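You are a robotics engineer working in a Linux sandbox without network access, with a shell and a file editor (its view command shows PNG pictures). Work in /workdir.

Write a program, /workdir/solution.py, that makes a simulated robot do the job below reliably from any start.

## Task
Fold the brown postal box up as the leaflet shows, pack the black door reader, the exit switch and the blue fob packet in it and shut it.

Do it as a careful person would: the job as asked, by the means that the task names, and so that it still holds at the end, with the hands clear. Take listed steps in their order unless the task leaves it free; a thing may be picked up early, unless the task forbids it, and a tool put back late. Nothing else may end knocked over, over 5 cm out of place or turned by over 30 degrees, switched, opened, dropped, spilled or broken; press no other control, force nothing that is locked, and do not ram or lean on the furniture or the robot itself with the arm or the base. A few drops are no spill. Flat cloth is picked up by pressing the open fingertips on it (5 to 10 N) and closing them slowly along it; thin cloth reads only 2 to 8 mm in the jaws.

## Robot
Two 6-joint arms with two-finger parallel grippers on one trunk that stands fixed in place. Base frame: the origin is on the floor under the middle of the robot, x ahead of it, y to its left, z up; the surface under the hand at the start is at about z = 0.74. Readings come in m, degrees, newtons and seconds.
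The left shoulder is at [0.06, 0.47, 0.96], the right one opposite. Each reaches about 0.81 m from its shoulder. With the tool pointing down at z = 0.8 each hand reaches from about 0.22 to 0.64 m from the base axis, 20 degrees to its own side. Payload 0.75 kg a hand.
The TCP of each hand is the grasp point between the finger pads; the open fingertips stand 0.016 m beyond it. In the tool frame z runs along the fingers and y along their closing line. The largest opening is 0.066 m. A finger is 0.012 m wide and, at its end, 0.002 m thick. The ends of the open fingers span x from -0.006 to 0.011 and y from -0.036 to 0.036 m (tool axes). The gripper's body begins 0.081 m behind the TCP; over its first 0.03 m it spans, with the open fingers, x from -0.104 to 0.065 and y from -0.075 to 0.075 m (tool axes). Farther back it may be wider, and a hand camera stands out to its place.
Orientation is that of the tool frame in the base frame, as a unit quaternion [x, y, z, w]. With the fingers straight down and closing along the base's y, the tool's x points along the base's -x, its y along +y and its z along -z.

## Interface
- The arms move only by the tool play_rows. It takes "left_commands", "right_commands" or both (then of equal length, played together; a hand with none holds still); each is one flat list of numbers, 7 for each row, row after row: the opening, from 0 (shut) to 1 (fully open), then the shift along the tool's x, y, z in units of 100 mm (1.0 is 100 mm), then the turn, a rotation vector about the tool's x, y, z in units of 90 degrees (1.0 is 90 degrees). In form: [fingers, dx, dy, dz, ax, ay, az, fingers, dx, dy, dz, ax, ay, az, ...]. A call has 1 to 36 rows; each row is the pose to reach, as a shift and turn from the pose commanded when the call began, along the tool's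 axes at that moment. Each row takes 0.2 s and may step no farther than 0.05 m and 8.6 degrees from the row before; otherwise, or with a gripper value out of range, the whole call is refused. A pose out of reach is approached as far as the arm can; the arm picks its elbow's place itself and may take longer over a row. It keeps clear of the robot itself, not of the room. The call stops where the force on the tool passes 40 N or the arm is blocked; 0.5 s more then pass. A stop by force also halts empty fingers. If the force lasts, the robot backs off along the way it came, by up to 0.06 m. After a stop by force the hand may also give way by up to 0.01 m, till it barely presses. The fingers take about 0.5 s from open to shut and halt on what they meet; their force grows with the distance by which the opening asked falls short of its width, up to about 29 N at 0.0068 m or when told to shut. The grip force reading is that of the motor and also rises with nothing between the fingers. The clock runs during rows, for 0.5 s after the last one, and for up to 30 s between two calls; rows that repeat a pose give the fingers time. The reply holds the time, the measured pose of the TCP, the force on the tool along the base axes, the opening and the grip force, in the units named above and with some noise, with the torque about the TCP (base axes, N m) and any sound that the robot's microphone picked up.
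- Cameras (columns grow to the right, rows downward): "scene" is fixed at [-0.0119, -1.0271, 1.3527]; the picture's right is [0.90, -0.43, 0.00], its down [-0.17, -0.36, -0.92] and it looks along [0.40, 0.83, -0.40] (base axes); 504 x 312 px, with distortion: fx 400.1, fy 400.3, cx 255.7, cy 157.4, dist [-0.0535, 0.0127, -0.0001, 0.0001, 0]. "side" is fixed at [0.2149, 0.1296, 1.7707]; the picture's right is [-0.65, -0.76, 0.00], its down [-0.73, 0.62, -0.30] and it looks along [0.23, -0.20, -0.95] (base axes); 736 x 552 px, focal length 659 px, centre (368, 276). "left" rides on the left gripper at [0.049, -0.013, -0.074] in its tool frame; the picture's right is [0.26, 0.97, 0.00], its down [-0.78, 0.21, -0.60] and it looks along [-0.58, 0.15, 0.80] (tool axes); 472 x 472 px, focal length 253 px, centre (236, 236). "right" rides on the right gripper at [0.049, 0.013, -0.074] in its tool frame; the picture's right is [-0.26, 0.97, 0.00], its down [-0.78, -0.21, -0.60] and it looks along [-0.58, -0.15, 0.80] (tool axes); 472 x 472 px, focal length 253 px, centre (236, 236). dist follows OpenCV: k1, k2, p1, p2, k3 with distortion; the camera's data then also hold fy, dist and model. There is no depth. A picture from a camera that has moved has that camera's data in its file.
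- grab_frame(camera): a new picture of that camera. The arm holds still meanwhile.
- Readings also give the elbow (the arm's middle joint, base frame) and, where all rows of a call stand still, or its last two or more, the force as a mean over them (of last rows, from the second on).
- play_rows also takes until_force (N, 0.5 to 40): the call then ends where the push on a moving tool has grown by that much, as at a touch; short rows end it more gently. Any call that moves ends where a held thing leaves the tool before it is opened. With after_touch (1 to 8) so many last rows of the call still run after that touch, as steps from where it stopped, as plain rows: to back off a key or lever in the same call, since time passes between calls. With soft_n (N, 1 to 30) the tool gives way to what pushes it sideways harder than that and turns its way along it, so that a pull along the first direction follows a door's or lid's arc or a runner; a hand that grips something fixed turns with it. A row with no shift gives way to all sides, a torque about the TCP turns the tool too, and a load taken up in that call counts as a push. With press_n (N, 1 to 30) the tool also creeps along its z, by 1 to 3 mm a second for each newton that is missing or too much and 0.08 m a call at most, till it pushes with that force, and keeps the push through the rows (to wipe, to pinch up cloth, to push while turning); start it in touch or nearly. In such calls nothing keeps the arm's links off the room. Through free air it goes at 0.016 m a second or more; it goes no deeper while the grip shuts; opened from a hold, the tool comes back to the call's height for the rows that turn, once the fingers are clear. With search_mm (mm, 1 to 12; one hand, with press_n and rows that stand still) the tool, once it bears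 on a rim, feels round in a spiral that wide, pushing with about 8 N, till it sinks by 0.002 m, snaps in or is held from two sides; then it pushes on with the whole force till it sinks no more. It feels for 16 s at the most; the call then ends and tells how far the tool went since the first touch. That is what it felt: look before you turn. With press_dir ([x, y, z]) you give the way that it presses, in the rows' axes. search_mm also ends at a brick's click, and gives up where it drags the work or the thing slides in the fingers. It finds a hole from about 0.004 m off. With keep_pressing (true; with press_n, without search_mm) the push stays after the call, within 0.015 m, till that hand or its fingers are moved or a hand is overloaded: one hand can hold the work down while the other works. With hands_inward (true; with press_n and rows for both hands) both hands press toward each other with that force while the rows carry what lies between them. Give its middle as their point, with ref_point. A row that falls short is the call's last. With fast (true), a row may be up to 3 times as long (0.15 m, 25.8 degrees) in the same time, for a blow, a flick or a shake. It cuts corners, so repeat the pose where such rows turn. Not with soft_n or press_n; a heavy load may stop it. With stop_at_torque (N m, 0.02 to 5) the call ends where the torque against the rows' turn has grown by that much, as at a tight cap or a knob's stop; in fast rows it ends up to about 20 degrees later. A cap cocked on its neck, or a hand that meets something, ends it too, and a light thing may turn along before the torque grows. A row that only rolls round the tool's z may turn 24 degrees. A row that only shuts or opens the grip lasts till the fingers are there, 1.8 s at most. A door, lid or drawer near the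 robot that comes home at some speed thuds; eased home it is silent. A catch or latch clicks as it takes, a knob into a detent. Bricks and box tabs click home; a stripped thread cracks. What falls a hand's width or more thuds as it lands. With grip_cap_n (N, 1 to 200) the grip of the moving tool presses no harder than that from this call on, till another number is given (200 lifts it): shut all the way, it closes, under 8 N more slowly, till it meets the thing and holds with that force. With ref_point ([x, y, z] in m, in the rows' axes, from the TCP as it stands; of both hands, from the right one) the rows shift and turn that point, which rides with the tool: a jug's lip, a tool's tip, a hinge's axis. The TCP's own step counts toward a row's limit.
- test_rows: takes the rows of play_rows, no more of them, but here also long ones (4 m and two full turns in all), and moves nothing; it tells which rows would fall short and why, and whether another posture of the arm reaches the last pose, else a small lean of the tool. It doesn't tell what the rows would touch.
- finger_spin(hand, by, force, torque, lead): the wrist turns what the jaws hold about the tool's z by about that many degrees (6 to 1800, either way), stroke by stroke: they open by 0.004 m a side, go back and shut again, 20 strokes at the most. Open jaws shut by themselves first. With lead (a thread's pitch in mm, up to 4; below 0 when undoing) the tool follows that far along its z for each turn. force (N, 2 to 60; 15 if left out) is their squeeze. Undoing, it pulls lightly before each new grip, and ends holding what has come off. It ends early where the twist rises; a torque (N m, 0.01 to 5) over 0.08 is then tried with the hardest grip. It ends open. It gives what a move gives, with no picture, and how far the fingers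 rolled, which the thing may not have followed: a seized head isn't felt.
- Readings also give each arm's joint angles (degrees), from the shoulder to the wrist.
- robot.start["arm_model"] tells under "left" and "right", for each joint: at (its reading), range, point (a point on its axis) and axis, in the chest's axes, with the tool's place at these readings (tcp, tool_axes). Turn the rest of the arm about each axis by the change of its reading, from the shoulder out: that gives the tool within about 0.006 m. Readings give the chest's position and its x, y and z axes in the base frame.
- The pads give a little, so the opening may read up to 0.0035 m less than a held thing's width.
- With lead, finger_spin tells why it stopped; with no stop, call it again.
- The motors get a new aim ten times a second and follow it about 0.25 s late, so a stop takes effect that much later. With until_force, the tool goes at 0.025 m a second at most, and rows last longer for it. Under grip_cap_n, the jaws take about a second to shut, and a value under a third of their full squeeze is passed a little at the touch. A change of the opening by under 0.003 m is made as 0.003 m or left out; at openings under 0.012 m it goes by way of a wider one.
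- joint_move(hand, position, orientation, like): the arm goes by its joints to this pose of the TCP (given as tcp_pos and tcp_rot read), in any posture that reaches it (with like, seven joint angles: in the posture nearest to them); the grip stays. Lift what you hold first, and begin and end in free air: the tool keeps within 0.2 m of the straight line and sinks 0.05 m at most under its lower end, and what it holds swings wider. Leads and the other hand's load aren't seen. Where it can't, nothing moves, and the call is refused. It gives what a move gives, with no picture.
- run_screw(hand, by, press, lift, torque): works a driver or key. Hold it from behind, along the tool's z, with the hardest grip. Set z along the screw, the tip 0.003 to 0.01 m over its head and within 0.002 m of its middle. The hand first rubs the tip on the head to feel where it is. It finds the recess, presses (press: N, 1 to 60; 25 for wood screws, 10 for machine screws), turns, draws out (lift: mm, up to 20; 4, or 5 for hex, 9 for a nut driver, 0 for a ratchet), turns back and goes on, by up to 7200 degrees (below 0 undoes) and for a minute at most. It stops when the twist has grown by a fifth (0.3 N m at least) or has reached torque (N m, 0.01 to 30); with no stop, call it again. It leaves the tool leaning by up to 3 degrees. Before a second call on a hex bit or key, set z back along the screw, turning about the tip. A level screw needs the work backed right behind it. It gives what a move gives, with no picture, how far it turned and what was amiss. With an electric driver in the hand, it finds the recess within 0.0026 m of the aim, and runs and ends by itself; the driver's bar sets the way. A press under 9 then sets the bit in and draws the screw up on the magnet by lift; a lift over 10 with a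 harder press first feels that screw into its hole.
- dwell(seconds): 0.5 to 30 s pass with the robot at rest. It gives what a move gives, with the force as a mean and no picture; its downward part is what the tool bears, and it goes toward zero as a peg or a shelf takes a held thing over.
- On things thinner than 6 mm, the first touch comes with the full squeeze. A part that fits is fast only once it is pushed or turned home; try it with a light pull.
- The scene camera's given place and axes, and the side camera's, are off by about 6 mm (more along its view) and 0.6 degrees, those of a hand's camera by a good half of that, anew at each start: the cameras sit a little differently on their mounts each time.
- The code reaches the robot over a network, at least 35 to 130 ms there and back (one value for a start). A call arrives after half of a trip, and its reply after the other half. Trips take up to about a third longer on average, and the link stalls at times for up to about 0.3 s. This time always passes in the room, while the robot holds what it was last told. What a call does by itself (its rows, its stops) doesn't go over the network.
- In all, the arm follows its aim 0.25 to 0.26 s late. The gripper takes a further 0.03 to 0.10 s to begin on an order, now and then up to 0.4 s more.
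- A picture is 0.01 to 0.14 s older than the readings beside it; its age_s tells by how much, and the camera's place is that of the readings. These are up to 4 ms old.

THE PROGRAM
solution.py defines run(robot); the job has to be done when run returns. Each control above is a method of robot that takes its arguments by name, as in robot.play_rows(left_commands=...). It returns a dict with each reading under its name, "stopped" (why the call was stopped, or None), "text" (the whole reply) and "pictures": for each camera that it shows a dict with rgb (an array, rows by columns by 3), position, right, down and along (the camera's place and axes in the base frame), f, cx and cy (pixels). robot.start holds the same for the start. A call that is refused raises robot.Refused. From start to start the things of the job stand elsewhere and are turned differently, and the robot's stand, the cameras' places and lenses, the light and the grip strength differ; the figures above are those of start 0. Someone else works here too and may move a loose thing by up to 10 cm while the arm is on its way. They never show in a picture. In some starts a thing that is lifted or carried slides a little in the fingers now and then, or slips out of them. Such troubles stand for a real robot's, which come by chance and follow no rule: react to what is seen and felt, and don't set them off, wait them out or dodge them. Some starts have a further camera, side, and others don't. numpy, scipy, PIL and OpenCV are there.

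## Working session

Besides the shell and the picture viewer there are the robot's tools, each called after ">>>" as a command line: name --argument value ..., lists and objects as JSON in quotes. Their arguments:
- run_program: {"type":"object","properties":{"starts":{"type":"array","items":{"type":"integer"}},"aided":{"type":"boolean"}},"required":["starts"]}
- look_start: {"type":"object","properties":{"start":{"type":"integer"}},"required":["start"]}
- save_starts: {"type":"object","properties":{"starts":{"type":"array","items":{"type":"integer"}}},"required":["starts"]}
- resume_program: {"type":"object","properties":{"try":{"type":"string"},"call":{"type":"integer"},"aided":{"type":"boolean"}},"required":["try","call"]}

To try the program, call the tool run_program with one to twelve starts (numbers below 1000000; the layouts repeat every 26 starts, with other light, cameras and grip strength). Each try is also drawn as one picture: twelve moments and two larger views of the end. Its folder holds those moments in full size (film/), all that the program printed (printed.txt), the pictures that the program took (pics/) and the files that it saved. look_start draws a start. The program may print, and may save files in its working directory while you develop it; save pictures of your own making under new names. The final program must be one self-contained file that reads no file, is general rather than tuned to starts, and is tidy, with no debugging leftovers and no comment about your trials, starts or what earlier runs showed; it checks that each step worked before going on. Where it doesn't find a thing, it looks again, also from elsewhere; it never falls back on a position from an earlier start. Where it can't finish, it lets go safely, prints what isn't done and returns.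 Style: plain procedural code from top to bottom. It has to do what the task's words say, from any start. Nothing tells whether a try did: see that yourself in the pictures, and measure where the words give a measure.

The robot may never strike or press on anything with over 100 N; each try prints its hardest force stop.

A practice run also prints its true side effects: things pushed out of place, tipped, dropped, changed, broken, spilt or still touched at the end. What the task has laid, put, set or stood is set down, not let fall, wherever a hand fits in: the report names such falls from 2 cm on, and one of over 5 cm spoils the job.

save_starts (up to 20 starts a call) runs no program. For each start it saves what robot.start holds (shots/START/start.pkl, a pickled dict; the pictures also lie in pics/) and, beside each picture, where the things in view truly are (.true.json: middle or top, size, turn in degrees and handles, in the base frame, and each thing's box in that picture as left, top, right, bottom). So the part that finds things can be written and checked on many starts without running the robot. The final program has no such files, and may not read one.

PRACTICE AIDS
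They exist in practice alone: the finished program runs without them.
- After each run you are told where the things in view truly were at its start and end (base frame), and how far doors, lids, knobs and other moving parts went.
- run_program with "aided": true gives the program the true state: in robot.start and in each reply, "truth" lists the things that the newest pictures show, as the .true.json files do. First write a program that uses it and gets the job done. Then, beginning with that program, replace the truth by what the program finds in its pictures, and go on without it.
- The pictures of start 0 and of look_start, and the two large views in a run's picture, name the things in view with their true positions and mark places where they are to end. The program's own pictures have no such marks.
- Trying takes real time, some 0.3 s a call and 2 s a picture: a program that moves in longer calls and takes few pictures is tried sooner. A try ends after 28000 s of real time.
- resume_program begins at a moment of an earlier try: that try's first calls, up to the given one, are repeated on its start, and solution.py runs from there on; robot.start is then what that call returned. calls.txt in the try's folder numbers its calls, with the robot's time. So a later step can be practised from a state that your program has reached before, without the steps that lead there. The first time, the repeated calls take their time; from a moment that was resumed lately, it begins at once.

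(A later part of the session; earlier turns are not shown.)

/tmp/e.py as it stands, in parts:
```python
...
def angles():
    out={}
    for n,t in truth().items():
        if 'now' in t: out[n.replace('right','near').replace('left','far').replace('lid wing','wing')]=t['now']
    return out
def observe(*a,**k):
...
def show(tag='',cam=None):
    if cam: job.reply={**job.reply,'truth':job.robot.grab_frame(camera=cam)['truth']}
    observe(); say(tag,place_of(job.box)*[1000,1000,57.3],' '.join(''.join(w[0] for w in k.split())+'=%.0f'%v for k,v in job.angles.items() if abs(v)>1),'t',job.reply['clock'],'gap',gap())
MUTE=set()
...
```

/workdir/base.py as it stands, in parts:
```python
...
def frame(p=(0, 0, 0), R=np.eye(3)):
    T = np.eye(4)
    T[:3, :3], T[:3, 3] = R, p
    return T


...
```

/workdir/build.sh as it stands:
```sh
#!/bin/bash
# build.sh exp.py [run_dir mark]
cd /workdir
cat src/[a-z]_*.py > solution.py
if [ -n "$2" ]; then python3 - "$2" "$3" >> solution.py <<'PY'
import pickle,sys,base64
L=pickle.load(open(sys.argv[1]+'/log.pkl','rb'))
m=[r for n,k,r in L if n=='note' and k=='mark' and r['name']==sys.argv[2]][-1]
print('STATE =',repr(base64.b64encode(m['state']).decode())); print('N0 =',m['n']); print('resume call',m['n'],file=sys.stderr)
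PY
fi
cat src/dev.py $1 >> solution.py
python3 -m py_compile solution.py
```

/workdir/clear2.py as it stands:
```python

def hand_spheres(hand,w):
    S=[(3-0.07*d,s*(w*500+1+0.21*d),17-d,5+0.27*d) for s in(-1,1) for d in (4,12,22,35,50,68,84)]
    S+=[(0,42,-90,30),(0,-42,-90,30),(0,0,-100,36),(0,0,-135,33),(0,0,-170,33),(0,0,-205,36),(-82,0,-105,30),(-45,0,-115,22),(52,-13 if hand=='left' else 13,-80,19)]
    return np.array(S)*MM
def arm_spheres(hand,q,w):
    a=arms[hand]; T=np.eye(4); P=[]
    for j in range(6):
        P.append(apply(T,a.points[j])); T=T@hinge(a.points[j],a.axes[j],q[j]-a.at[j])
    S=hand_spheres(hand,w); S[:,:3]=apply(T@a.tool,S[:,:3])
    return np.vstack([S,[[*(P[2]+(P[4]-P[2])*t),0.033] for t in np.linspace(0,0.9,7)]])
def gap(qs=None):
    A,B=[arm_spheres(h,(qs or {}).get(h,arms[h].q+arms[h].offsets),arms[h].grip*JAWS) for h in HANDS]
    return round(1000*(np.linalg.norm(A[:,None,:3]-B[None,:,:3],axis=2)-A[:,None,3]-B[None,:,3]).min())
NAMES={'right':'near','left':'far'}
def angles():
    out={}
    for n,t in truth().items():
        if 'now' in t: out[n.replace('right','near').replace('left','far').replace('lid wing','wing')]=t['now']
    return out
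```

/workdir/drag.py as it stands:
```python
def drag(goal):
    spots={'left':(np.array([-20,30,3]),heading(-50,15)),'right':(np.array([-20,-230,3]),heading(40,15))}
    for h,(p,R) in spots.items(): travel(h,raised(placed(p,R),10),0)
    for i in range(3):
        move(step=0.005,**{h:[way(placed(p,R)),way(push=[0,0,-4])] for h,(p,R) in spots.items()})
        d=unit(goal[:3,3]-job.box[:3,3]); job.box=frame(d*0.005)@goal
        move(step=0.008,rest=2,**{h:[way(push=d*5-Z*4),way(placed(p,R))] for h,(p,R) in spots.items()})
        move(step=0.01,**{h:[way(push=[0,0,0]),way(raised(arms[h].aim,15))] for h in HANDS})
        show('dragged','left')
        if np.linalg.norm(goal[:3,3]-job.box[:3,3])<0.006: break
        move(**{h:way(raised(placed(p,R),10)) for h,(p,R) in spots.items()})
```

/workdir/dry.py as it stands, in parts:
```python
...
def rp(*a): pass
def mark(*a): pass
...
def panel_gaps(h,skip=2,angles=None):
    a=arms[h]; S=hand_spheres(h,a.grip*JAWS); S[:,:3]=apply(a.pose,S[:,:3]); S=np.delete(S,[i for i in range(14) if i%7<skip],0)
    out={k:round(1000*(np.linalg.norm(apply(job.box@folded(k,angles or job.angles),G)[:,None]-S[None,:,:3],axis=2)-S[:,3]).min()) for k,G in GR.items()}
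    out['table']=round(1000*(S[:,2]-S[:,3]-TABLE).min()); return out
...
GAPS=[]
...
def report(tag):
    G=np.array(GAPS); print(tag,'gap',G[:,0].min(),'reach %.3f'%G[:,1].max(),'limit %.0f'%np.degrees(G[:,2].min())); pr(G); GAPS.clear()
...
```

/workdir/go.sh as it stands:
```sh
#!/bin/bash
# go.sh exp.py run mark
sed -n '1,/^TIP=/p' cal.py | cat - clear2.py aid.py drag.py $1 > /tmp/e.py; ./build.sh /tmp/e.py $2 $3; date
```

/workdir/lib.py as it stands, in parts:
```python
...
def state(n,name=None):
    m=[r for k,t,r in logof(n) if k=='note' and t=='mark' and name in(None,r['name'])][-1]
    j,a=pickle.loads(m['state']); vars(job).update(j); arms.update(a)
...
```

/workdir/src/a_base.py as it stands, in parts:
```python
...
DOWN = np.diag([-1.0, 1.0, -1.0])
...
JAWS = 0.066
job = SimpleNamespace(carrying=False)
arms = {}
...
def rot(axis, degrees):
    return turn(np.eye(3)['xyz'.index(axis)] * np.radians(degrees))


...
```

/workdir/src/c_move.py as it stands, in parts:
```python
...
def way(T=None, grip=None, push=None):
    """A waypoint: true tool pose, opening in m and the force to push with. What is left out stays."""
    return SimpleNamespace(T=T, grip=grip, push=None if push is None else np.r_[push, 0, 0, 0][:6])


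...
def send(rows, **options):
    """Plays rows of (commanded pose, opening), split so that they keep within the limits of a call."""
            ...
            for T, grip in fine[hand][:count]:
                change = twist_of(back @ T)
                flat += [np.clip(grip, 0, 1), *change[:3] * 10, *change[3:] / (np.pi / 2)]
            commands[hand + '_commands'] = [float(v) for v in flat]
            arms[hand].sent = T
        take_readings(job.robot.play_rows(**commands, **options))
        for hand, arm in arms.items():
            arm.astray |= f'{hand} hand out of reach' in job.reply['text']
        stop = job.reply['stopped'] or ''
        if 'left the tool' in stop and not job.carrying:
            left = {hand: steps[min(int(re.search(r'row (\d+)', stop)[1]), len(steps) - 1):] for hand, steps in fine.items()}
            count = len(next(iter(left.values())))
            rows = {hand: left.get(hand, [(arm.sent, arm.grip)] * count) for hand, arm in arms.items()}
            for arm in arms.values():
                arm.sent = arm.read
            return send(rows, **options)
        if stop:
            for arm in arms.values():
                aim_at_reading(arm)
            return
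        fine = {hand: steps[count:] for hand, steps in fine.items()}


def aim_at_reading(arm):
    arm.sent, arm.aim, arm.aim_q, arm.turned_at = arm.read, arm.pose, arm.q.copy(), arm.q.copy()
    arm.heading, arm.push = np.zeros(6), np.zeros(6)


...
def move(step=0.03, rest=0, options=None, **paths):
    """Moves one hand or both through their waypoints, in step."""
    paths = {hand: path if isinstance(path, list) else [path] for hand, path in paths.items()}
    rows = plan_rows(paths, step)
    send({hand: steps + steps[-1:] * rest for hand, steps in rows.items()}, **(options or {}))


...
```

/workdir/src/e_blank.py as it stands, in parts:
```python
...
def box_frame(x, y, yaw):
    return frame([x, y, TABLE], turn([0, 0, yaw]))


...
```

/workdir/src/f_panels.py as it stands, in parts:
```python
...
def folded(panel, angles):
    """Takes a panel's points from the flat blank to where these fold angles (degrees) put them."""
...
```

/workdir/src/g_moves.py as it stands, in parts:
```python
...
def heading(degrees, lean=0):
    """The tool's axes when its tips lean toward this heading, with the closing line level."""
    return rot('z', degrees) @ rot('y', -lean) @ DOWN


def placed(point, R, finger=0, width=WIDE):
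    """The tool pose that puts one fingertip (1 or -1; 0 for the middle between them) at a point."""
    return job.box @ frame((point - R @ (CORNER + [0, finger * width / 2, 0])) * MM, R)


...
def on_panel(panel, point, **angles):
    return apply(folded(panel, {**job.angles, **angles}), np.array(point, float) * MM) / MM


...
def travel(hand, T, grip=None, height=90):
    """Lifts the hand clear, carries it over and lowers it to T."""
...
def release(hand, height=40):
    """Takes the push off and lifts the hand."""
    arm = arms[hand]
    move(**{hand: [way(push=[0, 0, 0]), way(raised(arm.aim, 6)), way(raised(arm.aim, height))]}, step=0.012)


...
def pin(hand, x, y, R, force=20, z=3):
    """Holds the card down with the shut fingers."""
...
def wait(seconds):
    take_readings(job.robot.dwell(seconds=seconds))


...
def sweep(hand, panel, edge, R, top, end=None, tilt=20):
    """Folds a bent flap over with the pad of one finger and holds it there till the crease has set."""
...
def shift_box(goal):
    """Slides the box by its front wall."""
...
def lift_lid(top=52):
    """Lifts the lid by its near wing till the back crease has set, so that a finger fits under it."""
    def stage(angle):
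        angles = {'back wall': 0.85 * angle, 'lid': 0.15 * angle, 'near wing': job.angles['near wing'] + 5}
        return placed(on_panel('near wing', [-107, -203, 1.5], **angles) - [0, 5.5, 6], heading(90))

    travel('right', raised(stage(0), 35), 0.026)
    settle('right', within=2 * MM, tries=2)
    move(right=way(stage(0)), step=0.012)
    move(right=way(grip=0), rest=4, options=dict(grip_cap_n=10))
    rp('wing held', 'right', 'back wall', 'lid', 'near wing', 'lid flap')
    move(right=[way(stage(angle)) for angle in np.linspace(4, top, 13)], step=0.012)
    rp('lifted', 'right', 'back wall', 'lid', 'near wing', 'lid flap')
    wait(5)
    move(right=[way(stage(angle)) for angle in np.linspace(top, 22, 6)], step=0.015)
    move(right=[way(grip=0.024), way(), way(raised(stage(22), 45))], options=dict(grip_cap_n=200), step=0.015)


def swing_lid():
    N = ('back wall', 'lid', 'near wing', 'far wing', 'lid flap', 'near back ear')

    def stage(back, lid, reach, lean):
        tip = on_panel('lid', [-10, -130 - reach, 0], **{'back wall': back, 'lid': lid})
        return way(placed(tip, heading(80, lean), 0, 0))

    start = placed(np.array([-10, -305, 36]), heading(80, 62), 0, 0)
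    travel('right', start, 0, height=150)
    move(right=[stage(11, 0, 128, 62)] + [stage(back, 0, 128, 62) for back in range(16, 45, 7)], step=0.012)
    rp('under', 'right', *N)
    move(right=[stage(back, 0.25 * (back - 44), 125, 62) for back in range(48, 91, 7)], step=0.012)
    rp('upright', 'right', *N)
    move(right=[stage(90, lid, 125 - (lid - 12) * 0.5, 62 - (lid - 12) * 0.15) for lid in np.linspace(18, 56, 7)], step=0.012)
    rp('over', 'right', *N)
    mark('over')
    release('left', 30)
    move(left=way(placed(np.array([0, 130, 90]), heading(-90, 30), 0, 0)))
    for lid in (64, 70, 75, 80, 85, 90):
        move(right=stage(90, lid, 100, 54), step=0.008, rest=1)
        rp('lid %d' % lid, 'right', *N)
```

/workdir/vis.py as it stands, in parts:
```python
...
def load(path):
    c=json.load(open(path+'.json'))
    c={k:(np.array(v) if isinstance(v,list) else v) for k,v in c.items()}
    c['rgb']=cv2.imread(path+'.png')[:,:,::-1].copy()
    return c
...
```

```bash
cd /workdir; cat > /tmp/t3.py <<'E'
import json,glob,pickle
for i in range(26):
    T={}
    for f in glob.glob(f'shots/{i}/pics/*.true.json'):
        for t in json.load(open(f))['things']: T[t['name']]=t
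    s=pickle.load(open(f'shots/{i}/start.pkl','rb'))
    print(i,T['brown postal box']['centre'][:2],*[(n[0:2],[int(v*1000) for v in T[n]['centre'][:2]],T[n]['yaw']) for n in('order board','black door reader','exit switch','blue fob packet') if n in T],'side' in s['pictures'],[n for n in T if not n.startswith(('brown postal','order','black door','exit','blue fob'))])
E
python3 /tmp/t3.py | sed "s/'//g"
```

```text
0 [0.5, 0.2] (or, [473, -264], -89.0) (bl, [563, -262], -89.0) (ex, [478, -264], -89.0) (bl, [395, -266], -89.0) True []
1 [0.35, 0.15] (or, [340, -308], 177.0) (bl, [336, -398], 177.0) (ex, [340, -313], 177.0) (bl, [344, -230], 177.0) True []
2 [0.4, 0.2] (or, [396, -270], -73.0) (bl, [482, -244], -73.0) (ex, [401, -269], -73.0) (bl, [322, -293], -73.0) True []
3 [0.45, 0.05] (or, [432, -401], -90.0) (bl, [522, -401], -90.0) (ex, [437, -401], -90.0) (bl, [354, -400], -90.0) True []
4 [0.35, 0.1] (or, [350, -390], -109.0) (bl, [435, -419], -109.0) (ex, [355, -392], -109.0) (bl, [276, -365], -109.0) True []
5 [0.35, 0.15] (bl, [241, -305], 81.0) (ex, [325, -318], 81.0) (bl, [407, -330], 81.0) True []
6 [0.45, 0.1] (or, [432, -360], -91.0) (bl, [522, -362], -91.0) (ex, [437, -360], -91.0) (bl, [354, -359], -91.0) True []
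7 [0.35, 0.1] (or, [363, -351], -92.0) (bl, [453, -353], -92.0) (ex, [368, -351], -92.0) (bl, [285, -348], -92.0) True []
8 [0.35, 0.05] (bl, [425, -371], -84.0) (ex, [341, -380], -84.0) (bl, [258, -389], -84.0) True []
9 [0.4, 0.15] (or, [382, -322], -106.0) (bl, [469, -346], -106.0) (ex, [387, -323], -106.0) (bl, [307, -301], -106.0) True []
10 [0.45, 0.15] (or, [447, -297], -96.0) (bl, [536, -307], -96.0) (ex, [452, -298], -96.0) (bl, [369, -289], -96.0) True []
11 [0.395, 0.096] (or, [398, -348], -89.0) (bl, [488, -347], -89.0) (ex, [403, -348], -89.0) (bl, [320, -349], -89.0) True []
12 [0.5, 0.2] (or, [478, -265], -72.0) (bl, [564, -238], -72.0) (ex, [483, -263], -72.0) (bl, [403, -288], -72.0) True []
13 [0.4, 0.1] (or, [371, -334], -82.0) (bl, [460, -322], -82.0) (ex, [376, -333], -82.0) (bl, [294, -344], -82.0) True []
14 [0.45, 0.1] (or, [412, -384], -173.0) (bl, [424, -474], -173.0) (ex, [413, -389], -173.0) (bl, [403, -307], -173.0) True []
15 [0.5, 0.2] (or, [477, -261], -97.0) (bl, [567, -272], -97.0) (ex, [482, -262], -97.0) (bl, [400, -252], -97.0) True []
16 [0.45, 0.1] (or, [424, -337], 81.0) (bl, [335, -323], 81.0) (ex, [419, -336], 81.0) (bl, [501, -349], 81.0) True []
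17 [0.4, 0.15] (or, [396, -328], -74.0) (bl, [483, -304], -74.0) (ex, [401, -327], -74.0) (bl, [321, -349], -74.0) True []
18 [0.4, 0.2] (or, [381, -279], -76.0) (bl, [469, -258], -76.0) (ex, [386, -278], -76.0) (bl, [305, -297], -76.0) True []
19 [0.45, 0.05] (or, [426, -386], -75.0) (bl, [513, -363], -75.0) (ex, [430, -384], -75.0) (bl, [350, -405], -75.0) True []
20 [0.45, 0.05] (or, [428, -379], -113.0) (bl, [511, -414], -113.0) (ex, [433, -381], -113.0) (bl, [356, -349], -113.0) True []
21 [0.5, 0.2] (or, [497, -256], -88.0) (bl, [587, -252], -88.0) (ex, [502, -256], -88.0) (bl, [420, -259], -88.0) True []
22 [0.45, 0.15] (or, [422, -279], -86.0) (bl, [512, -274], -86.0) (ex, [427, -279], -86.0) (bl, [344, -284], -86.0) True []
23 [0.45, 0.05] (or, [435, -395], -78.0) (bl, [523, -376], -78.0) (ex, [440, -394], -78.0) (bl, [359, -411], -78.0) True []
24 [0.35, 0.05] (or, [336, -422], -88.0) (bl, [426, -418], -88.0) (ex, [341, -422], -88.0) (bl, [258, -425], -88.0) True []
25 [0.4, 0.1] (or, [419, -380], -99.0) (bl, [508, -394], -99.0) (ex, [424, -381], -99.0) (bl, [342, -368], -99.0) True []
```

```bash
cd /workdir; python3 - <<'E'
s=open('src/g_moves.py').read()
s=s[:s.index("def swing_lid():")]
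s+='''def behind_lid(back, lid, reach, lean):
    """The shut fingers' pose against the lid's outer face, this far from its crease."""
    return placed(on_panel('lid', [-10, -130 - reach, 0], **{'back wall': back, 'lid': lid}), heading(80, lean), 0, 0)


def raise_back():
    N = ('back wall', 'lid', 'near wing', 'far wing', 'lid flap', 'near back ear')
    start = job.angles['back wall'] - 12
    travel('right', frame(job.box[:3, :3] @ [0, -0.05, 0]) @ behind_lid(start, 0, 128, 62), 0, height=170)
    path = [behind_lid(back, 0, 128, 62) for back in np.linspace(start, 44, 6)]
    move(right=[way(T) for T in path], step=0.012)
    rp('under', 'right', *N)
    move(right=[way(behind_lid(back, 0.3 * (back - 44), 125, 62)) for back in np.linspace(48, 93, 7)], step=0.012)
    rp('upright', 'right', *N)
    wait(6)
    rp('upright', 'right', *N)
    move(right=[way(behind_lid(back, 0, 128, 62)) for back in np.linspace(90, 40, 6)], step=0.02)
    move(right=way(frame(job.box[:3, :3] @ [0, -0.06, 0]) @ arms['right'].aim))
'''
open('src/g_moves.py','w').write(s)
E
cat > e32.py <<'E'
def main(robot):
    MUTE.update(['press','squeeze','forked','turned','swept','firm']); observe()
    travel('right',placed(np.array([0,-300,100]),heading(90,30)))
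    pin('left',0,-158,heading(-70,30)@rot('z',-60),22); show('pinned','right')
    sweep('right','far wing',(127.5,-238),heading(90,34),156); show('','right')
    sweep('right','near wing',(-127.5,-238),heading(90,22),156); show('','right'); mark('wings')
    sweep('right','lid flap',(30,-322),rot('x',15)@DOWN,168,tilt=10); show('','right'); mark('flap')
    release('left'); pin('left',0,25,heading(0,0)@rot('x',-15),15); show('pinned','right')
    lift_lid(); show('','right'); mark('lifted')
    raise_back(); show('','right'); mark('back')
E
cat > /tmp/t2.py <<'E'
exec(open('lib.py').read()); state(45,'bent'); exec(open('dry.py').read())
job.reply={'stopped':None}
travel('right',placed(np.array([0,-300,100]),heading(90,30))); GAPS.clear()
pin('left',0,-158,heading(-70,30)@rot('z',-60),22); report('pin'); print(panel_gaps('left'))
sweep('right','far wing',(127.5,-238),heading(90,34),156); report('far')
sweep('right','near wing',(-127.5,-238),heading(90,22),156);print('j5',np.abs(np.array(GAPS)[:,8]).min()); report('near')
sweep('right','lid flap',(30,-322),rot('x',15)@DOWN,168,tilt=10); report('flap')
job.angles.update({'near wing':94,'far wing':94,'lid flap':103})
print((heading(0,0)@rot('x',-15))[:,2])
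release('left'); pin('left',0,25,heading(0,0)@rot('x',-15),15); report('pin'); print(panel_gaps('left',angles={**job.angles,'back wall':90,'lid':15}))
lift_lid(); report('lift'); job.angles['back wall']=22
raise_back(); report('back')
E
python3 /tmp/t2.py
```

```text
pin gap 92.0 reach 0.460 limit 28
{'near side': 41, 'near front ear': 130, 'near back ear': 26, 'front wall': 127, 'inner wall': 120, 'back wall': 13, 'lid': 9, 'lid flap': 124, 'near wing': 67, 'far side': 61, 'far front ear': 130, 'far back ear': 25, 'far wing': 74, 'table': 10}
far gap 49.0 reach 0.582 limit 4
j5 10.629962865591107
near gap 12.0 reach 0.504 limit 28
flap gap 20.0 reach 0.526 limit 21
[ 0.    0.26 -0.97]
pin gap 52.0 reach 0.469 limit 28
{'near side': 46, 'near front ear': 53, 'near back ear': 55, 'front wall': 40, 'inner wall': 33, 'back wall': 29, 'lid': -14, 'lid flap': -29, 'near wing': 24, 'far side': 41, 'far front ear': 44, 'far back ear': 46, 'far wing': -14, 'table': 11}
lift gap 26.0 reach 0.576 limit 19
back gap -12.0 reach 0.551 limit 13
   gap at [-12. -53. 185.]
```

```bash
cd /workdir; cat > /tmp/t2.py <<'E'
exec(open('lib.py').read()); state(45,'bent'); exec(open('dry.py').read())
job.reply={'stopped':None}
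for az,ln in((90,0),(90,10),(90,34),(90,40),(105,34),(115,34)):
    state(45,'bent')
    travel('right',placed(np.array([0,-300,100]),heading(90,30)))
    pin('left',0,-158,heading(-70,30)@rot('z',-60),22);GAPS.clear()
    sweep('right','near wing',(-127.5,-238),heading(az,ln)@rot('z',az-90),156);G=np.array(GAPS);print(az,ln,'j5',np.abs(G[:,8]).min().round(),'j4',G[:,7].min().round(),G[:,7].max().round()); report('near')
job.angles.update({'near wing':94,'far wing':94,'lid flap':103})
for y,R in ((25,rot('x',20)@DOWN),(10,rot('x',25)@DOWN),(20,heading(-90,30)),(20,heading(-60,30))):
    job.angles['back wall']=0
    travel('right',placed(np.array([0,-300,100]),heading(90,30)))
    release('left'); pin('left',0,y,R,15); report('pin'); print({k:v for k,v in panel_gaps('left',angles={**job.angles,'back wall':90,'lid':15}).items() if v<20})
    lift_lid(); report('lift'); job.angles['back wall']=22
    raise_back(); report('back')
E
python3 /tmp/t2.py
```

```text
90 0 j5 35.0 j4 -29.0 36.0
near gap -37.0 reach 0.522 limit 23
   gap at [ -26. -230.   32.]
90 10 j5 29.0 j4 -32.0 36.0
near gap -16.0 reach 0.492 limit 28
   gap at [ -26. -233.   33.]
90 34 j5 2.0 j4 36.0 173.0
near gap 40.0 reach 0.429 limit -35
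   limit at [   5.   61.   29.  122.  173.   10. -210. -110. -240.   34.]
90 40 j5 11.0 j4 36.0 161.0
near gap 54.0 reach 0.422 limit -25
   limit at [   5.   59.   30.  125.  161.   20. -200. -110. -242.   34.]
105 34 j5 10.0 j4 36.0 91.0
near gap 33.0 reach 0.456 limit 29
115 34 j5 16.0 j4 36.0 60.0
near gap 28.0 reach 0.476 limit 25
pin gap 56.0 reach 0.481 limit 27
{'back wall': 19, 'lid': -25, 'lid flap': -17, 'far wing': -22, 'table': 10}
lift gap 18.0 reach 0.576 limit 19
back gap -22.0 reach 0.551 limit 13
   gap at [-12. -53. 185.]
pin gap 133.0 reach 0.504 limit 23
{'back wall': 3, 'lid': -30, 'lid flap': 5, 'far wing': -24, 'table': 9}
lift gap -2.0 reach 0.576 limit 19
   gap at [ -84. -143.  116.]
back gap -40.0 reach 0.551 limit 13
   gap at [-12. -53. 185.]
pin gap 133.0 reach 0.504 limit 23
{'front wall': 10, 'inner wall': 12, 'lid flap': -2, 'table': 14}
lift gap 65.0 reach 0.576 limit 19
back gap 16.0 reach 0.551 limit 13
pin gap 226.0 reach 0.422 limit 31
{'near front ear': 0, 'front wall': -2, 'inner wall': 2, 'lid flap': -1, 'table': 14}
lift gap 72.0 reach 0.576 limit 19
back gap 20.0 reach 0.551 limit 13
```

```bash
cd /workdir; sed -i "s/heading(90,22),156)/heading(118,34)@rot('z',28),156,tilt=18)/; s/pin('left',0,25,heading(0,0)@rot('x',-15),15)/pin('left',0,20,heading(-90,28),15)/" e32.py; sed -i 's/0.3 \* (back - 44)/0.15 * (back - 44)/' src/g_moves.py; ./go.sh e32.py runs/045_start0 bent
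```

```text
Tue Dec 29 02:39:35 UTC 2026resume call 265
```

>>> resume_program --try "045_start0" --call 265 --aided true

```text
start 0: the program ran to its end; ended at 655 s after 61 calls; force stops 1, the hardest at 40 N; side effects: kitbox is still touched; kitbox right dust is still touched; picture: runs/046_start0/film.png
truly, at the start (base frame, m): brown postal box middle [0.5, 0.2, 0.741], turned -180.0 degrees; black door reader middle [0.563, -0.262, 0.757], turned -89.0 degrees; brown postal box inside top [0.5, 0.198, 0.743], turned -180.0 degrees; exit switch middle [0.478, -0.264, 0.757], turned -89.0 degrees; blue fob packet middle [0.395, -0.266, 0.756], turned -89.0 degrees; brown postal box right back ear middle [0.385, 0.094, 0.741], turned to 0.0 degrees (shut 90.0, open 0.0); brown postal box right side middle [0.384, 0.2, 0.741], turned to 0.0 degrees (shut 90.0, open 0.0); brown postal box right lid wing middle [0.395, -0.01, 0.741], turned to 0.0 degrees (shut 90.0, open 0.0); brown postal box right front ear middle [0.384, 0.307, 0.741], turned to -0.0 degrees (shut 90.0, open 0.0); brown postal box back wall middle [0.5, 0.094, 0.741], turned to -0.0 degrees (shut 90.0, open 0.0); order board middle [0.473, -0.264, 0.744], turned -89.0 degrees; brown postal box lid middle [0.5, -0.007, 0.741], turned to 0.0 degrees (shut 90.0, open 0.0); brown postal box front wall middle [0.5, 0.305, 0.741], turned to -0.0 degrees (shut 90.0, open 0.0); brown postal box lid flap middle [0.5, -0.103, 0.741], turned to 0.0 degrees (shut 90.0, open 0.0); brown postal box wall top middle [0.5, 0.333, 0.741], turned to -0.0 degrees (shut 90.0, open 0.0); brown postal box inner wall middle [0.5, 0.36, 0.741], turned to 0.0 degrees (shut 90.0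, open 0.0)
truly, at the end (base frame, m): brown postal box middle [0.381, 0.239, 0.741], turned -178.0 degrees; black door reader middle [0.563, -0.262, 0.757], turned -89.0 degrees; brown postal box inside top [0.381, 0.237, 0.743], turned -178.0 degrees; exit switch middle [0.478, -0.264, 0.757], turned -89.0 degrees; blue fob packet middle [0.395, -0.266, 0.756], turned -89.0 degrees; brown postal box right lid wing middle [0.302, 0.027, 0.76], turned to 90.8 degrees (shut 90.0, open 0.0); brown postal box inner wall middle [0.378, 0.314, 0.766], turned to 88.1 degrees (shut 90.0, open 0.0); brown postal box front wall middle [0.378, 0.321, 0.766], turned to 89.4 degrees (shut 90.0, open 0.0); brown postal box wall top middle [0.378, 0.318, 0.789], turned to 91.1 degrees (shut 90.0, open 0.0); brown postal box right side middle [0.289, 0.236, 0.766], turned to 90.0 degrees (shut 90.0, open 0.0); brown postal box lid middle [0.389, 0.033, 0.741], turned to 0.0 degrees (shut 90.0, open 0.0); brown postal box left side middle [0.472, 0.243, 0.766], turned to 90.0 degrees (shut 90.0, open 0.0); brown postal box right back ear middle [0.319, 0.155, 0.765], turned to 83.0 degrees (shut 90.0, open 0.0); brown postal box left back ear middle [0.449, 0.161, 0.765], turned to 84.2 degrees (shut 90.0, open 0.0); brown postal box back wall middle [0.385, 0.133, 0.741], turned to -0.0 degrees (shut 90.0, open 0.0); brown postal box lid flap middle [0.392, -0.06, 0.752], turned to 33.1 degrees (shut 90.0, open 0.0)
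truly, parts that move: brown postal box right back ear turns from 90 (shut) to 0 (open) degrees: 0 at the start, 0 to 83 on the way, 83 at the end; brown postal box right side turns from 90 (shut) to 0 (open) degrees: 0 at the start, 0 to 90 on the way, 90 at the end; brown postal box right lid wing turns from 90 (shut) to 0 (open) degrees: 0 at the start, 0 to 149.9 on the way, 90.8 at the end; brown postal box right front ear turns from 90 (shut) to 0 (open) degrees: -0 at the start, -0 to -0 on the way, -0 at the end; brown postal box back wall turns from 90 (shut) to 0 (open) degrees: -0 at the start, -0 to 0.1 on the way, -0 at the end; brown postal box lid turns from 90 (shut) to 0 (open) degrees: 0 at the start, 0 to 0.1 on the way, 0 at the end; brown postal box front wall turns from 90 (shut) to 0 (open) degrees: -0 at the start, -0 to 89.8 on the way, 89.4 at the end; brown postal box lid flap turns from 90 (shut) to 0 (open) degrees: 0 at the start, -0.1 to 33.2 on the way, 33.1 at the end
EXC
```

```bash
cd /workdir; cat $(ls -d runs/* | tail -1)/out.txt
```

```text
[272] pinned [391.7 182.1  -0.2] ns=90 fs=90 nfe=90 ffe=90 nbe=83 fbe=84 fw=89 wt=91 iw=88 lf=15 nw=16 fw=15 t 557.0 gap 115
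[286] held 55.8 -235.4 17.0 | -10.2 -235.7 17.1 | F -1 0 1 g 0.0 [155.6] 1 0 2    
[288]  [392.1 181.9  -0.3] ns=90 fs=90 nfe=90 ffe=90 nbe=83 fbe=84 fw=89 wt=91 iw=88 lf=15 nw=16 fw=101 t 583.4 gap 72
[299] firm 141 5.9 -233.7 3.1 | -57.0 -238.8 21.0 | F 0 -2 4 g 0.2 [146.9] -1 -1 2  stopped in row 1 (right hand): the force on the tool passed its limit at 40 N (the reading  
[300] held 4.3 -233.6 3.7 | -55.9 -238.4 21.0 | F -1 -1 2 g 0.7 [147.9] -1 -1 2    
[302]  [391.8 181.9   0.4] ns=90 fs=90 nfe=90 ffe=90 nbe=83 fbe=84 fw=89 wt=91 iw=88 lf=15 nw=89 fw=101 t 608.4 gap 52
[302] MARK wings
[314] held 38.3 -254.2 9.5 | 38.9 -190.5 26.8 | F 2 3 -1 g 0.6 [33.1] -9 57 2    
[316]  [382.1 240.6   1.8] ns=90 fs=90 nfe=90 ffe=90 nbe=83 fbe=84 fw=89 wt=91 iw=88 lf=33 nw=89 fw=101 t 635.6 gap 58
[316] MARK flap
[321] pinned [382.  240.6   1.8] ns=90 fs=90 nfe=90 ffe=90 nbe=83 fbe=84 fw=89 wt=91 iw=88 lf=33 nw=89 fw=101 t 643.9 gap 237
[326] wing held -84.0 -209.8 15.3 | -86.4 -209.7 15.3 | F 0 0 4 g 9.7 [-0.0, 0.0, 90.8, 33.1] 0 0 1    
[326] Traceback (most recent call last):
  File "solution.py", line 818, in run
    main(L)
    ~~~~^^^
  File "solution.py", line 913, in main
    lift_lid(); show('','right'); mark('lifted')
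    ~~~~~~~~^^
  File "solution.py", line 762, in lift_lid
    move(right=[way(stage(angle)) for angle in np.linspace(4, top, 13)], step=0.012)
    ~~~~^^^^^^^^^^^^^^^^^^^^^^^^^^^^^^^^^^^^^^^^^^^^^^^^^^^^^^^^^^^^^^^^^^^^^^^^^^^^
  File "solution.py", line 238, in move
    rows = plan_rows(paths, step)
  File "solution.py", line 173, in plan_rows
    raise Trouble(f'the {hand} hand cannot reach {arm.aim[:3, 3].round(3)}')
<run_path>.Trouble: the right hand cannot reach [0.3 0.1 0.8]
```

```bash
cd /workdir
python3 - <<'E'
s=open('src/c_move.py').read()
old=s[s.index("        stop = job.reply['stopped'] or ''"):s.index("        fine = {hand: steps[count:]")]
new='''        stop = job.reply['stopped'] or ''
        if 'left the tool' in stop and not job.carrying:
            row = int(re.search(r'row (\\d+)', stop)[1])
            return carry_on({hand: steps[min(row, len(steps) - 1):] for hand, steps in fine.items()}, options)
        if stop:
            reply = job.reply
            for hand in fine:
                aim_at_reading(arms[hand])
            if any(np.any(arm.push) for arm in arms.values()):
                carry_on({hand: [(arms[hand].sent, arms[hand].grip)] for hand in fine}, {})
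            job.reply = reply
            return
'''
s=s.replace(old,new)
s=s.replace('''def aim_at_reading(arm):''','''def carry_on(rows, options):
    """A stop sets both arms' commands to where they stand. This goes on, and gives the idle arm its push back."""
    count = len(next(iter(rows.values())))
    rows = {hand: rows.get(hand, [(arm.sent, arm.grip)] * count) for hand, arm in arms.items()}
    for arm in arms.values():
        arm.sent = arm.read
    send(rows, **options)


def aim_at_reading(arm):''')
open('src/c_move.py','w').write(s)
E
cat > /tmp/t2.py <<'E'
exec(open('lib.py').read()); state(45,'bent'); exec(open('dry.py').read())
job.reply={'stopped':None}
for px,ys,az,ln,tl in((20,-250,90,18,15),(20,-250,105,22,15),(20,-250,105,26,15),(20,-245,115,26,15),(20,-245,115,30,15),(0,-245,115,30,15)):
    state(45,'bent')
    travel('right',placed(np.array([0,-300,100]),heading(90,30)))
    pin('left',px,-158,heading(-70,30)@rot('z',-60),22);pg=min(v for k,v in panel_gaps('left').items() if k not in('table','lid'));GAPS.clear()
    sweep('right','near wing',(-127.5,ys),heading(az,ln),156,tilt=tl);G=np.array(GAPS);print(px,ys,az,ln,'j5',np.abs(G[:,8]).min().round(),'j4',G[:,7].min().round(),G[:,7].max().round(),pg); report('near')
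    sweep('right','far wing',(127.5,-238),heading(90,34),156); report('far')
E
python3 /tmp/t2.py
```

```text
20 -250 90 18 j5 16.0 j4 -18.0 36.0 13
near gap 16.0 reach 0.460 limit 32
far gap 43.0 reach 0.582 limit 4
20 -250 105 22 j5 17.0 j4 5.0 36.0 13
near gap 24.0 reach 0.470 limit 30
far gap 43.0 reach 0.582 limit 4
20 -250 105 26 j5 14.0 j4 16.0 36.0 13
near gap 31.0 reach 0.462 limit 30
far gap 43.0 reach 0.582 limit 4
20 -245 115 26 j5 21.0 j4 18.0 36.0 13
near gap 28.0 reach 0.482 limit 27
far gap 36.0 reach 0.582 limit 4
20 -245 115 30 j5 20.0 j4 29.0 41.0 13
near gap 34.0 reach 0.478 limit 27
far gap 38.0 reach 0.582 limit 4
0 -245 115 30 j5 20.0 j4 29.0 41.0 13
near gap 28.0 reach 0.478 limit 27
far gap 34.0 reach 0.582 limit 4
```

```bash
cd /workdir; sed -i "s/(-127.5,-238),heading(118,34)@rot('z',28),156,tilt=18)/(-127.5,-248),heading(107,22),156,tilt=15)/; s/pin('left',0,-158/pin('left',15,-158/; s/(127.5,-238),heading(90,34),156/(127.5,-238),heading(90,34),152/" e32.py; ./go.sh e32.py runs/045_start0 bent
```

```text
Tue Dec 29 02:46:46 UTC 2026resume call 265
```

>>> resume_program --try "045_start0" --call 265 --aided true

```text
start 0: the program ran to its end; ended at 694 s after 76 calls; force stops 2, the hardest at 63 N; side effects: kitbox is still touched; picture: runs/047_start0/film.png
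truly, at the start (base frame, m): brown postal box middle [0.5, 0.2, 0.741], turned -180.0 degrees; black door reader middle [0.563, -0.262, 0.757], turned -89.0 degrees; brown postal box inside top [0.5, 0.198, 0.743], turned -180.0 degrees; exit switch middle [0.478, -0.264, 0.757], turned -89.0 degrees; blue fob packet middle [0.395, -0.266, 0.756], turned -89.0 degrees; brown postal box right back ear middle [0.385, 0.094, 0.741], turned to 0.0 degrees (shut 90.0, open 0.0); brown postal box right side middle [0.384, 0.2, 0.741], turned to 0.0 degrees (shut 90.0, open 0.0); brown postal box right lid wing middle [0.395, -0.01, 0.741], turned to 0.0 degrees (shut 90.0, open 0.0); brown postal box right front ear middle [0.384, 0.307, 0.741], turned to -0.0 degrees (shut 90.0, open 0.0); brown postal box back wall middle [0.5, 0.094, 0.741], turned to -0.0 degrees (shut 90.0, open 0.0); order board middle [0.473, -0.264, 0.744], turned -89.0 degrees; brown postal box lid middle [0.5, -0.007, 0.741], turned to 0.0 degrees (shut 90.0, open 0.0); brown postal box front wall middle [0.5, 0.305, 0.741], turned to -0.0 degrees (shut 90.0, open 0.0); brown postal box lid flap middle [0.5, -0.103, 0.741], turned to 0.0 degrees (shut 90.0, open 0.0); brown postal box wall top middle [0.5, 0.333, 0.741], turned to -0.0 degrees (shut 90.0, open 0.0); brown postal box inner wall middle [0.5, 0.36, 0.741], turned to 0.0 degrees (shut 90.0, open 0.0)
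truly, at the end (base frame, m): brown postal box middle [0.39, 0.182, 0.741], turned -179.0 degrees; black door reader middle [0.57, -0.258, 0.757], turned -94.0 degrees; brown postal box inside top [0.39, 0.181, 0.743], turned -179.0 degrees; exit switch middle [0.486, -0.253, 0.757], turned -94.0 degrees; blue fob packet middle [0.403, -0.248, 0.756], turned -94.0 degrees; brown postal box inner wall middle [0.389, 0.257, 0.766], turned to 88.1 degrees (shut 90.0, open 0.0); brown postal box front wall middle [0.388, 0.264, 0.766], turned to 89.4 degrees (shut 90.0, open 0.0); brown postal box wall top middle [0.388, 0.261, 0.789], turned to 91.1 degrees (shut 90.0, open 0.0); brown postal box lid flap middle [0.396, -0.031, 0.888], turned to 103.4 degrees (shut 90.0, open 0.0); brown postal box right side middle [0.299, 0.18, 0.766], turned to 89.3 degrees (shut 90.0, open 0.0); brown postal box left side middle [0.482, 0.185, 0.766], turned to 89.8 degrees (shut 90.0, open 0.0); brown postal box right back ear middle [0.328, 0.1, 0.766], turned to 85.6 degrees (shut 90.0, open 0.0); brown postal box back wall middle [0.393, 0.083, 0.758], turned to 42.3 degrees (shut 90.0, open 0.0); brown postal box left back ear middle [0.457, 0.104, 0.766], turned to 86.1 degrees (shut 90.0, open 0.0); brown postal box lid middle [0.395, 0.009, 0.826], turned to 0.3 degrees (shut 90.0, open 0.0); brown postal box right lid wing middle [0.308, 0.017, 0.841], turned to 91.2 degrees (shut 90.0, open 0.0)
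truly, parts that move: brown postal box right back ear turns from 90 (shut) to 0 (open) degrees: 0 at the start, 0 to 89.9 on the way, 85.6 at the end; brown postal box right side turns from 90 (shut) to 0 (open) degrees: 0 at the start, 0 to 90 on the way, 89.3 at the end; brown postal box right lid wing turns from 90 (shut) to 0 (open) degrees: 0 at the start, 0 to 160.5 on the way, 91.2 at the end; brown postal box right front ear turns from 90 (shut) to 0 (open) degrees: -0 at the start, -0 to 89.6 on the way, 89.6 at the end; brown postal box back wall turns from 90 (shut) to 0 (open) degrees: -0 at the start, -0 to 90.4 on the way, 42.3 at the end; brown postal box lid turns from 90 (shut) to 0 (open) degrees: 0 at the start, -0.8 to 10.2 on the way, 0.3 at the end; brown postal box front wall turns from 90 (shut) to 0 (open) degrees: -0 at the start, -0 to 89.4 on the way, 89.4 at the end; brown postal box lid flap turns from 90 (shut) to 0 (open) degrees: 0 at the start, 0 to 172 on the way, 103.4 at the end
```

```bash
cd /workdir; cat $(ls -d runs/* | tail -1)/out.txt
```

```text
[273] pinned [391.8 182.9  -0.2] ns=90 fs=90 nfe=90 ffe=90 nbe=83 fbe=84 fw=89 wt=91 iw=88 lf=15 nw=16 fw=15 t 557.8 gap 116
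[287] held 58.3 -237.3 18.0 | -7.7 -236.7 18.1 | F 0 0 1 g 0.3 [152.7] 0 0 2    
[289]  [391.8 182.9  -0.2] ns=90 fs=90 nfe=90 ffe=90 nbe=83 fbe=84 fw=89 wt=91 iw=88 lf=15 nw=16 fw=98 t 583.9 gap 67
[301] held 8.2 -231.8 12.6 | -55.2 -250.1 13.0 | F -2 -1 3 g 0.3 [159.9] -1 -1 2    
[303]  [390.7 182.1   0.6] ns=90 fs=90 nfe=90 ffe=90 nbe=83 fbe=84 fw=89 wt=91 iw=88 lf=15 nw=96 fw=98 t 608.7 gap 43
[303] MARK wings
[314] held 24.5 -253.8 6.6 | 24.1 -189.9 23.1 | F -5 -6 7 g 0.1 [172.0] 0 0 2 ('gap', 4)   
[316]  [390.7 182.1   0.6] ns=90 fs=90 nfe=90 ffe=90 nbe=83 fbe=84 fw=89 wt=91 iw=88 lf=103 nw=96 fw=97 t 635.3 gap 51
[316] MARK flap
[322] pinned [391.8 181.2   0.4] ns=90 fs=90 nfe=90 ffe=90 nbe=83 fbe=84 fw=89 wt=91 iw=88 lf=103 nw=96 fw=97 t 645.4 gap 181
[327] wing held -84.2 -209.6 15.2 | -86.6 -209.6 15.2 | F 1 1 4 g 9.3 [-0.0, 0.0, 90.5, 103.4] 0 0 1    
[328] lifted -85.1 -156.1 96.0 | -87.5 -156.1 96.0 | F -4 -6 -1 g 9.9 [41.6, 6.5, 90.9, 103.4] 0 0 1    
[332]  [392.1 182.8   0.7] ns=89 fs=90 nfe=90 ffe=90 nbe=85 fbe=85 fw=89 wt=91 iw=88 lf=103 nw=91 fw=97 t 668.4 gap 90
[332] MARK lifted
[336] under 6.3 -284.6 16.5 | 6.3 -284.6 16.5 | F 0 1 3 g 0.1 [None, -0.8, None, 97.4, 103.4, 84.9] -1 -1 1  stopped in row 5 (right hand): the force on the tool passed its limit at 63 N (the reading  
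[337] upright -11.6 -60.9 183.4 | -11.6 -60.9 183.4 | F -2 -4 1 g 0.2 [90.1, 10.2, 91.2, None, 103.4, 89.7] -1 0 1    
[338] upright -11.3 -59.9 184.4 | -11.3 -59.9 184.4 | F -2 -2 2 g 0.0 [90.4, 10.2, 91.2, None, 103.4, 89.9] -1 0 1    
[341]  [391.8 183.6   1.7] ns=89 fs=90 nfe=90 ffe=90 nbe=86 fbe=86 fw=89 wt=91 iw=88 bw=42 lf=103 nw=91 fw=97 t 693.7 gap 242
[341] MARK back
```

View /workdir/runs/047_start0/film.png

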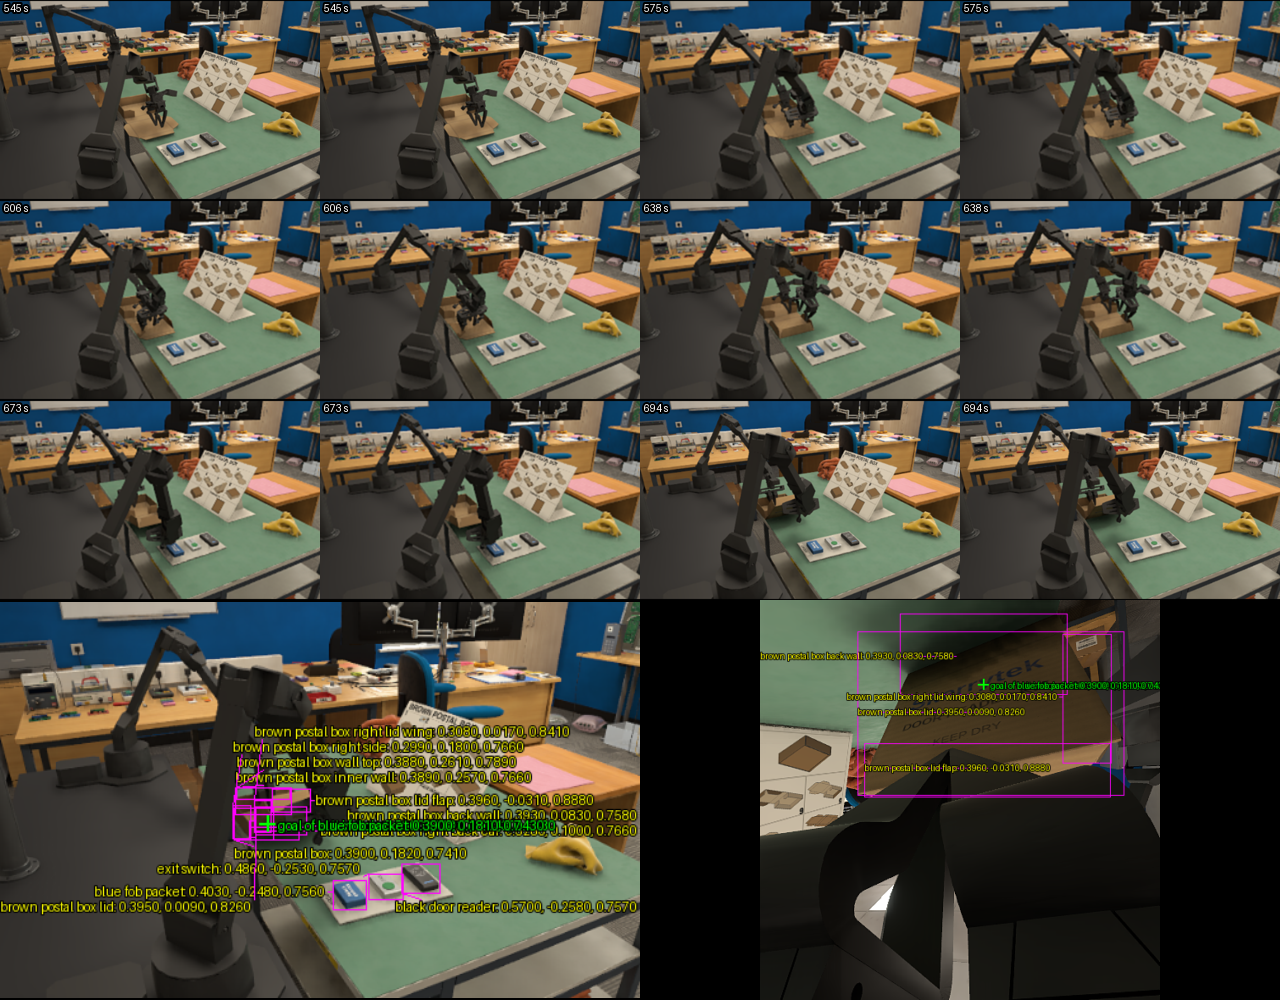

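```bash
cd /workdir; python3 - <<'E'
import pickle
L=pickle.load(open('runs/047_start0/log.pkl','rb')); n=265
for k,a,r in L[1:]:
    if k=='note': continue
    n+=1
    if 326<=n<=341:
        T={t['name'].replace('brown postal box ',''):t.get('now') for t in r.get('truth',[])}
        print(n,k,r.get('clock'),[T.get(x) for x in('back wall','lid','right lid wing')],r.get('right_tcp_pos'),r.get('right_wrist_force'),r.get('stopped'))
E
```

```text
326 play_rows 652.8 [0.0, -0.0, 95.6] [0.3103, -0.0249, 0.7718] [-0.4, 0.3, 0.9] None
327 play_rows 655.6 [-0.0, 0.0, 90.5] [0.309, -0.0247, 0.7696] [0.7, 0.7, 3.5] None
328 play_rows 658.9 [41.6, 6.5, 90.9] [0.3087, 0.0294, 0.8501] [-4.1, -5.9, -1.0] None
329 dwell 664.7 [42.0, 6.5, 90.9] [0.3086, 0.0303, 0.851] [-3.6, -5.8, -0.1] None
330 play_rows 666.6 [17.3, 4.2, 91.2] [0.3094, -0.0088, 0.8103] [1.4, 3.2, 0.0] None
331 play_rows 668.4 [15.4, -0.7, 91.2] [0.3096, -0.0115, 0.8527] [-1.0, -0.4, -1.9] None
332 grab_frame None [None, -0.7, 91.2] None None None
333 play_rows 672.9 [15.4, -0.7, None] [0.3829, -0.134, 0.7666] [-3.8, -3.1, 10.0] stopped in row 18 (right hand): the force on the tool passed its limit at 51 N (the readings are from after the stop); the commanded pose is now the measured one
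334 play_rows 673.8 [15.4, -0.7, None] [0.3827, -0.1339, 0.7667] [-3.8, -2.5, 9.2] None
335 play_rows 675.4 [None, -0.8, None] [0.3941, -0.1128, 0.7692] [-1.1, -0.8, 4.9] stopped in row 5 (right hand): the force on the tool passed its limit at 63 N (the readings are from after the stop); the commanded pose is now the measured one
336 play_rows 676.2 [None, -0.8, None] [0.3938, -0.1127, 0.7694] [0.3, 0.9, 3.0] None
337 play_rows 683.1 [90.1, 10.2, 91.2] [0.3766, 0.1101, 0.9339] [-1.5, -4.1, 0.8] None
338 dwell 689.7 [90.4, 10.2, 91.2] [0.3769, 0.1111, 0.9349] [-1.5, -2.4, 1.5] None
339 play_rows 692.7 [45.6, 0.8, 91.2] [0.3805, -0.0472, 0.8769] [1.0, 0.4, 2.5] None
340 play_rows 693.7 [42.3, 0.3, None] [0.3819, -0.1047, 0.8764] [1.6, 2.1, -1.3] None
341 grab_frame None [42.3, 0.3, 91.2] None None None
```

```bash
cd /workdir
python3 - <<'E'
s=open('src/g_moves.py').read()
s=s[:s.index("def behind_lid(")]
s+='''def behind_lid(back, lid, tilt=45):
    """The open hand's pose with the lid's far end on the pad of its lower finger."""
    R, angles = rot('x', tilt) @ DOWN, {'back wall': back, 'lid': lid}
    along = R[:, 2] if back + lid < 90 - tilt else folded('lid', angles)[:3, 1]
    return placed(on_panel('lid', [0, -284, 0], **angles) + 20 * along, R, -1)


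LID = ('back wall', 'lid', 'near wing', 'far wing', 'lid flap', 'near back ear')


def get_behind_lid():
    back, lid = job.angles['back wall'], job.angles['lid']
    T = frame(job.box[:3, :3] @ [0, -0.01, -0.006]) @ behind_lid(back, lid)
    travel('right', T @ frame([0, 0, -0.035]), JAWS, height=210)
    move(right=way(T), step=0.012)


def raise_back():
    get_behind_lid()
    rp('under', 'right', *LID)
    path = [(back, 0) for back in np.linspace(job.angles['back wall'], 88, 12)] + [(90, 6), (90, 12)]
    move(right=[way(behind_lid(*angles)) for angles in path], step=0.012)
    rp('upright', 'right', *LID)
    wait(6)
    move(right=[way(behind_lid(back, 0)) for back in np.linspace(90, 36, 7)], step=0.02)
    move(right=way(arms['right'].aim @ frame([0, 0, -0.05])))


def shut_lid():
    pin('left', -30, 77, heading(-90, 45), 13, 51)
    get_behind_lid()
    rp('under', 'right', *LID)
    path = [(back, 0) for back in np.linspace(job.angles['back wall'], 90, 8)] + [(90, lid) for lid in range(6, 25, 6)]
    move(right=[way(behind_lid(*angles)) for angles in path], step=0.012)
    rp('upright', 'right', *LID)
    release('left', 20)
    move(left=way(placed(np.array([-30, 170, 90]), heading(-90, 45), 0, 0)))
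    mark('over')
    for lid in (35, 45, 55, 65, 70, 75, 80, 85, 90):
        move(right=way(behind_lid(90, lid)), step=0.008, rest=1)
        rp('lid %d' % lid, 'right', *LID)
    for force in (5, 10, 18):
        move(right=way(push=-force * Z), rest=2)
        rp('press %d' % force, 'right', *LID)
    wait(8)
    release('right', 30)
    rp('off', 'right', *LID)
'''
open('src/g_moves.py','w').write(s)
s=open('e32.py').read()
s+='''    release('left'); travel('right',frame([0.33,-0.3,0.98],DOWN),height=220)
    shift_box(box_frame(0.375,0.055,0)); show('shifted','left'); mark('near')
    MUTE.clear(); shut_lid(); show('','right'); mark('shut')
'''
open('e32.py','w').write(s)
E
cat > /tmp/t2.py <<'E'
exec(open('lib.py').read()); state(47,'lifted'); exec(open('dry.py').read())
job.reply={'stopped':None}; job.angles['back wall']=15
def rp(tag,h,*a): G=np.array(GAPS); print('j5',np.abs(G[:,8]).min().round(),end=' '); report(tag)
raise_back(); job.angles['back wall']=42
release('left'); travel('right',frame([0.33,-0.3,0.98],DOWN),height=220)
shift_box(box_frame(0.375,0.055,0)); report('shift'); print(panel_gaps('left'))
shut_lid()
E
python3 /tmp/t2.py
```

```text
j5 38.0 under gap 106.0 reach 0.562 limit 31
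j5 37.0 upright gap 28.0 reach 0.596 limit 14
shift gap 41.0 reach 0.586 limit 19
{'near side': 97, 'near front ear': 64, 'near back ear': 151, 'front wall': 45, 'inner wall': 46, 'back wall': 164, 'lid': 179, 'lid flap': 209, 'near wing': 178, 'far side': 94, 'far front ear': 64, 'far back ear': 150, 'far wing': 174, 'table': 93}
j5 22.0 under gap 252.0 reach 0.470 limit 39
j5 43.0 upright gap 56.0 reach 0.506 limit 39
j5 36.0 lid 35 gap 53.0 reach 0.520 limit 35
j5 42.0 lid 45 gap 110.0 reach 0.530 limit 31
j5 41.0 lid 55 gap 101.0 reach 0.539 limit 27
j5 40.0 lid 65 gap 94.0 reach 0.546 limit 23
j5 40.0 lid 70 gap 86.0 reach 0.548 limit 22
j5 39.0 lid 75 gap 79.0 reach 0.550 limit 20
j5 38.0 lid 80 gap 73.0 reach 0.551 limit 19
j5 37.0 lid 85 gap 69.0 reach 0.552 limit 17
j5 36.0 lid 90 gap 66.0 reach 0.552 limit 16
j5 36.0 press 5 gap 66.0 reach 0.552 limit 16
j5 36.0 press 10 gap 66.0 reach 0.552 limit 16
j5 36.0 press 18 gap 66.0 reach 0.552 limit 16
j5 36.0 off gap 66.0 reach 0.554 limit 16
```

```bash
cd /workdir; ./go.sh e32.py runs/045_start0 bent
```

```text
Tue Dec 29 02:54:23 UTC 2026resume call 265
```

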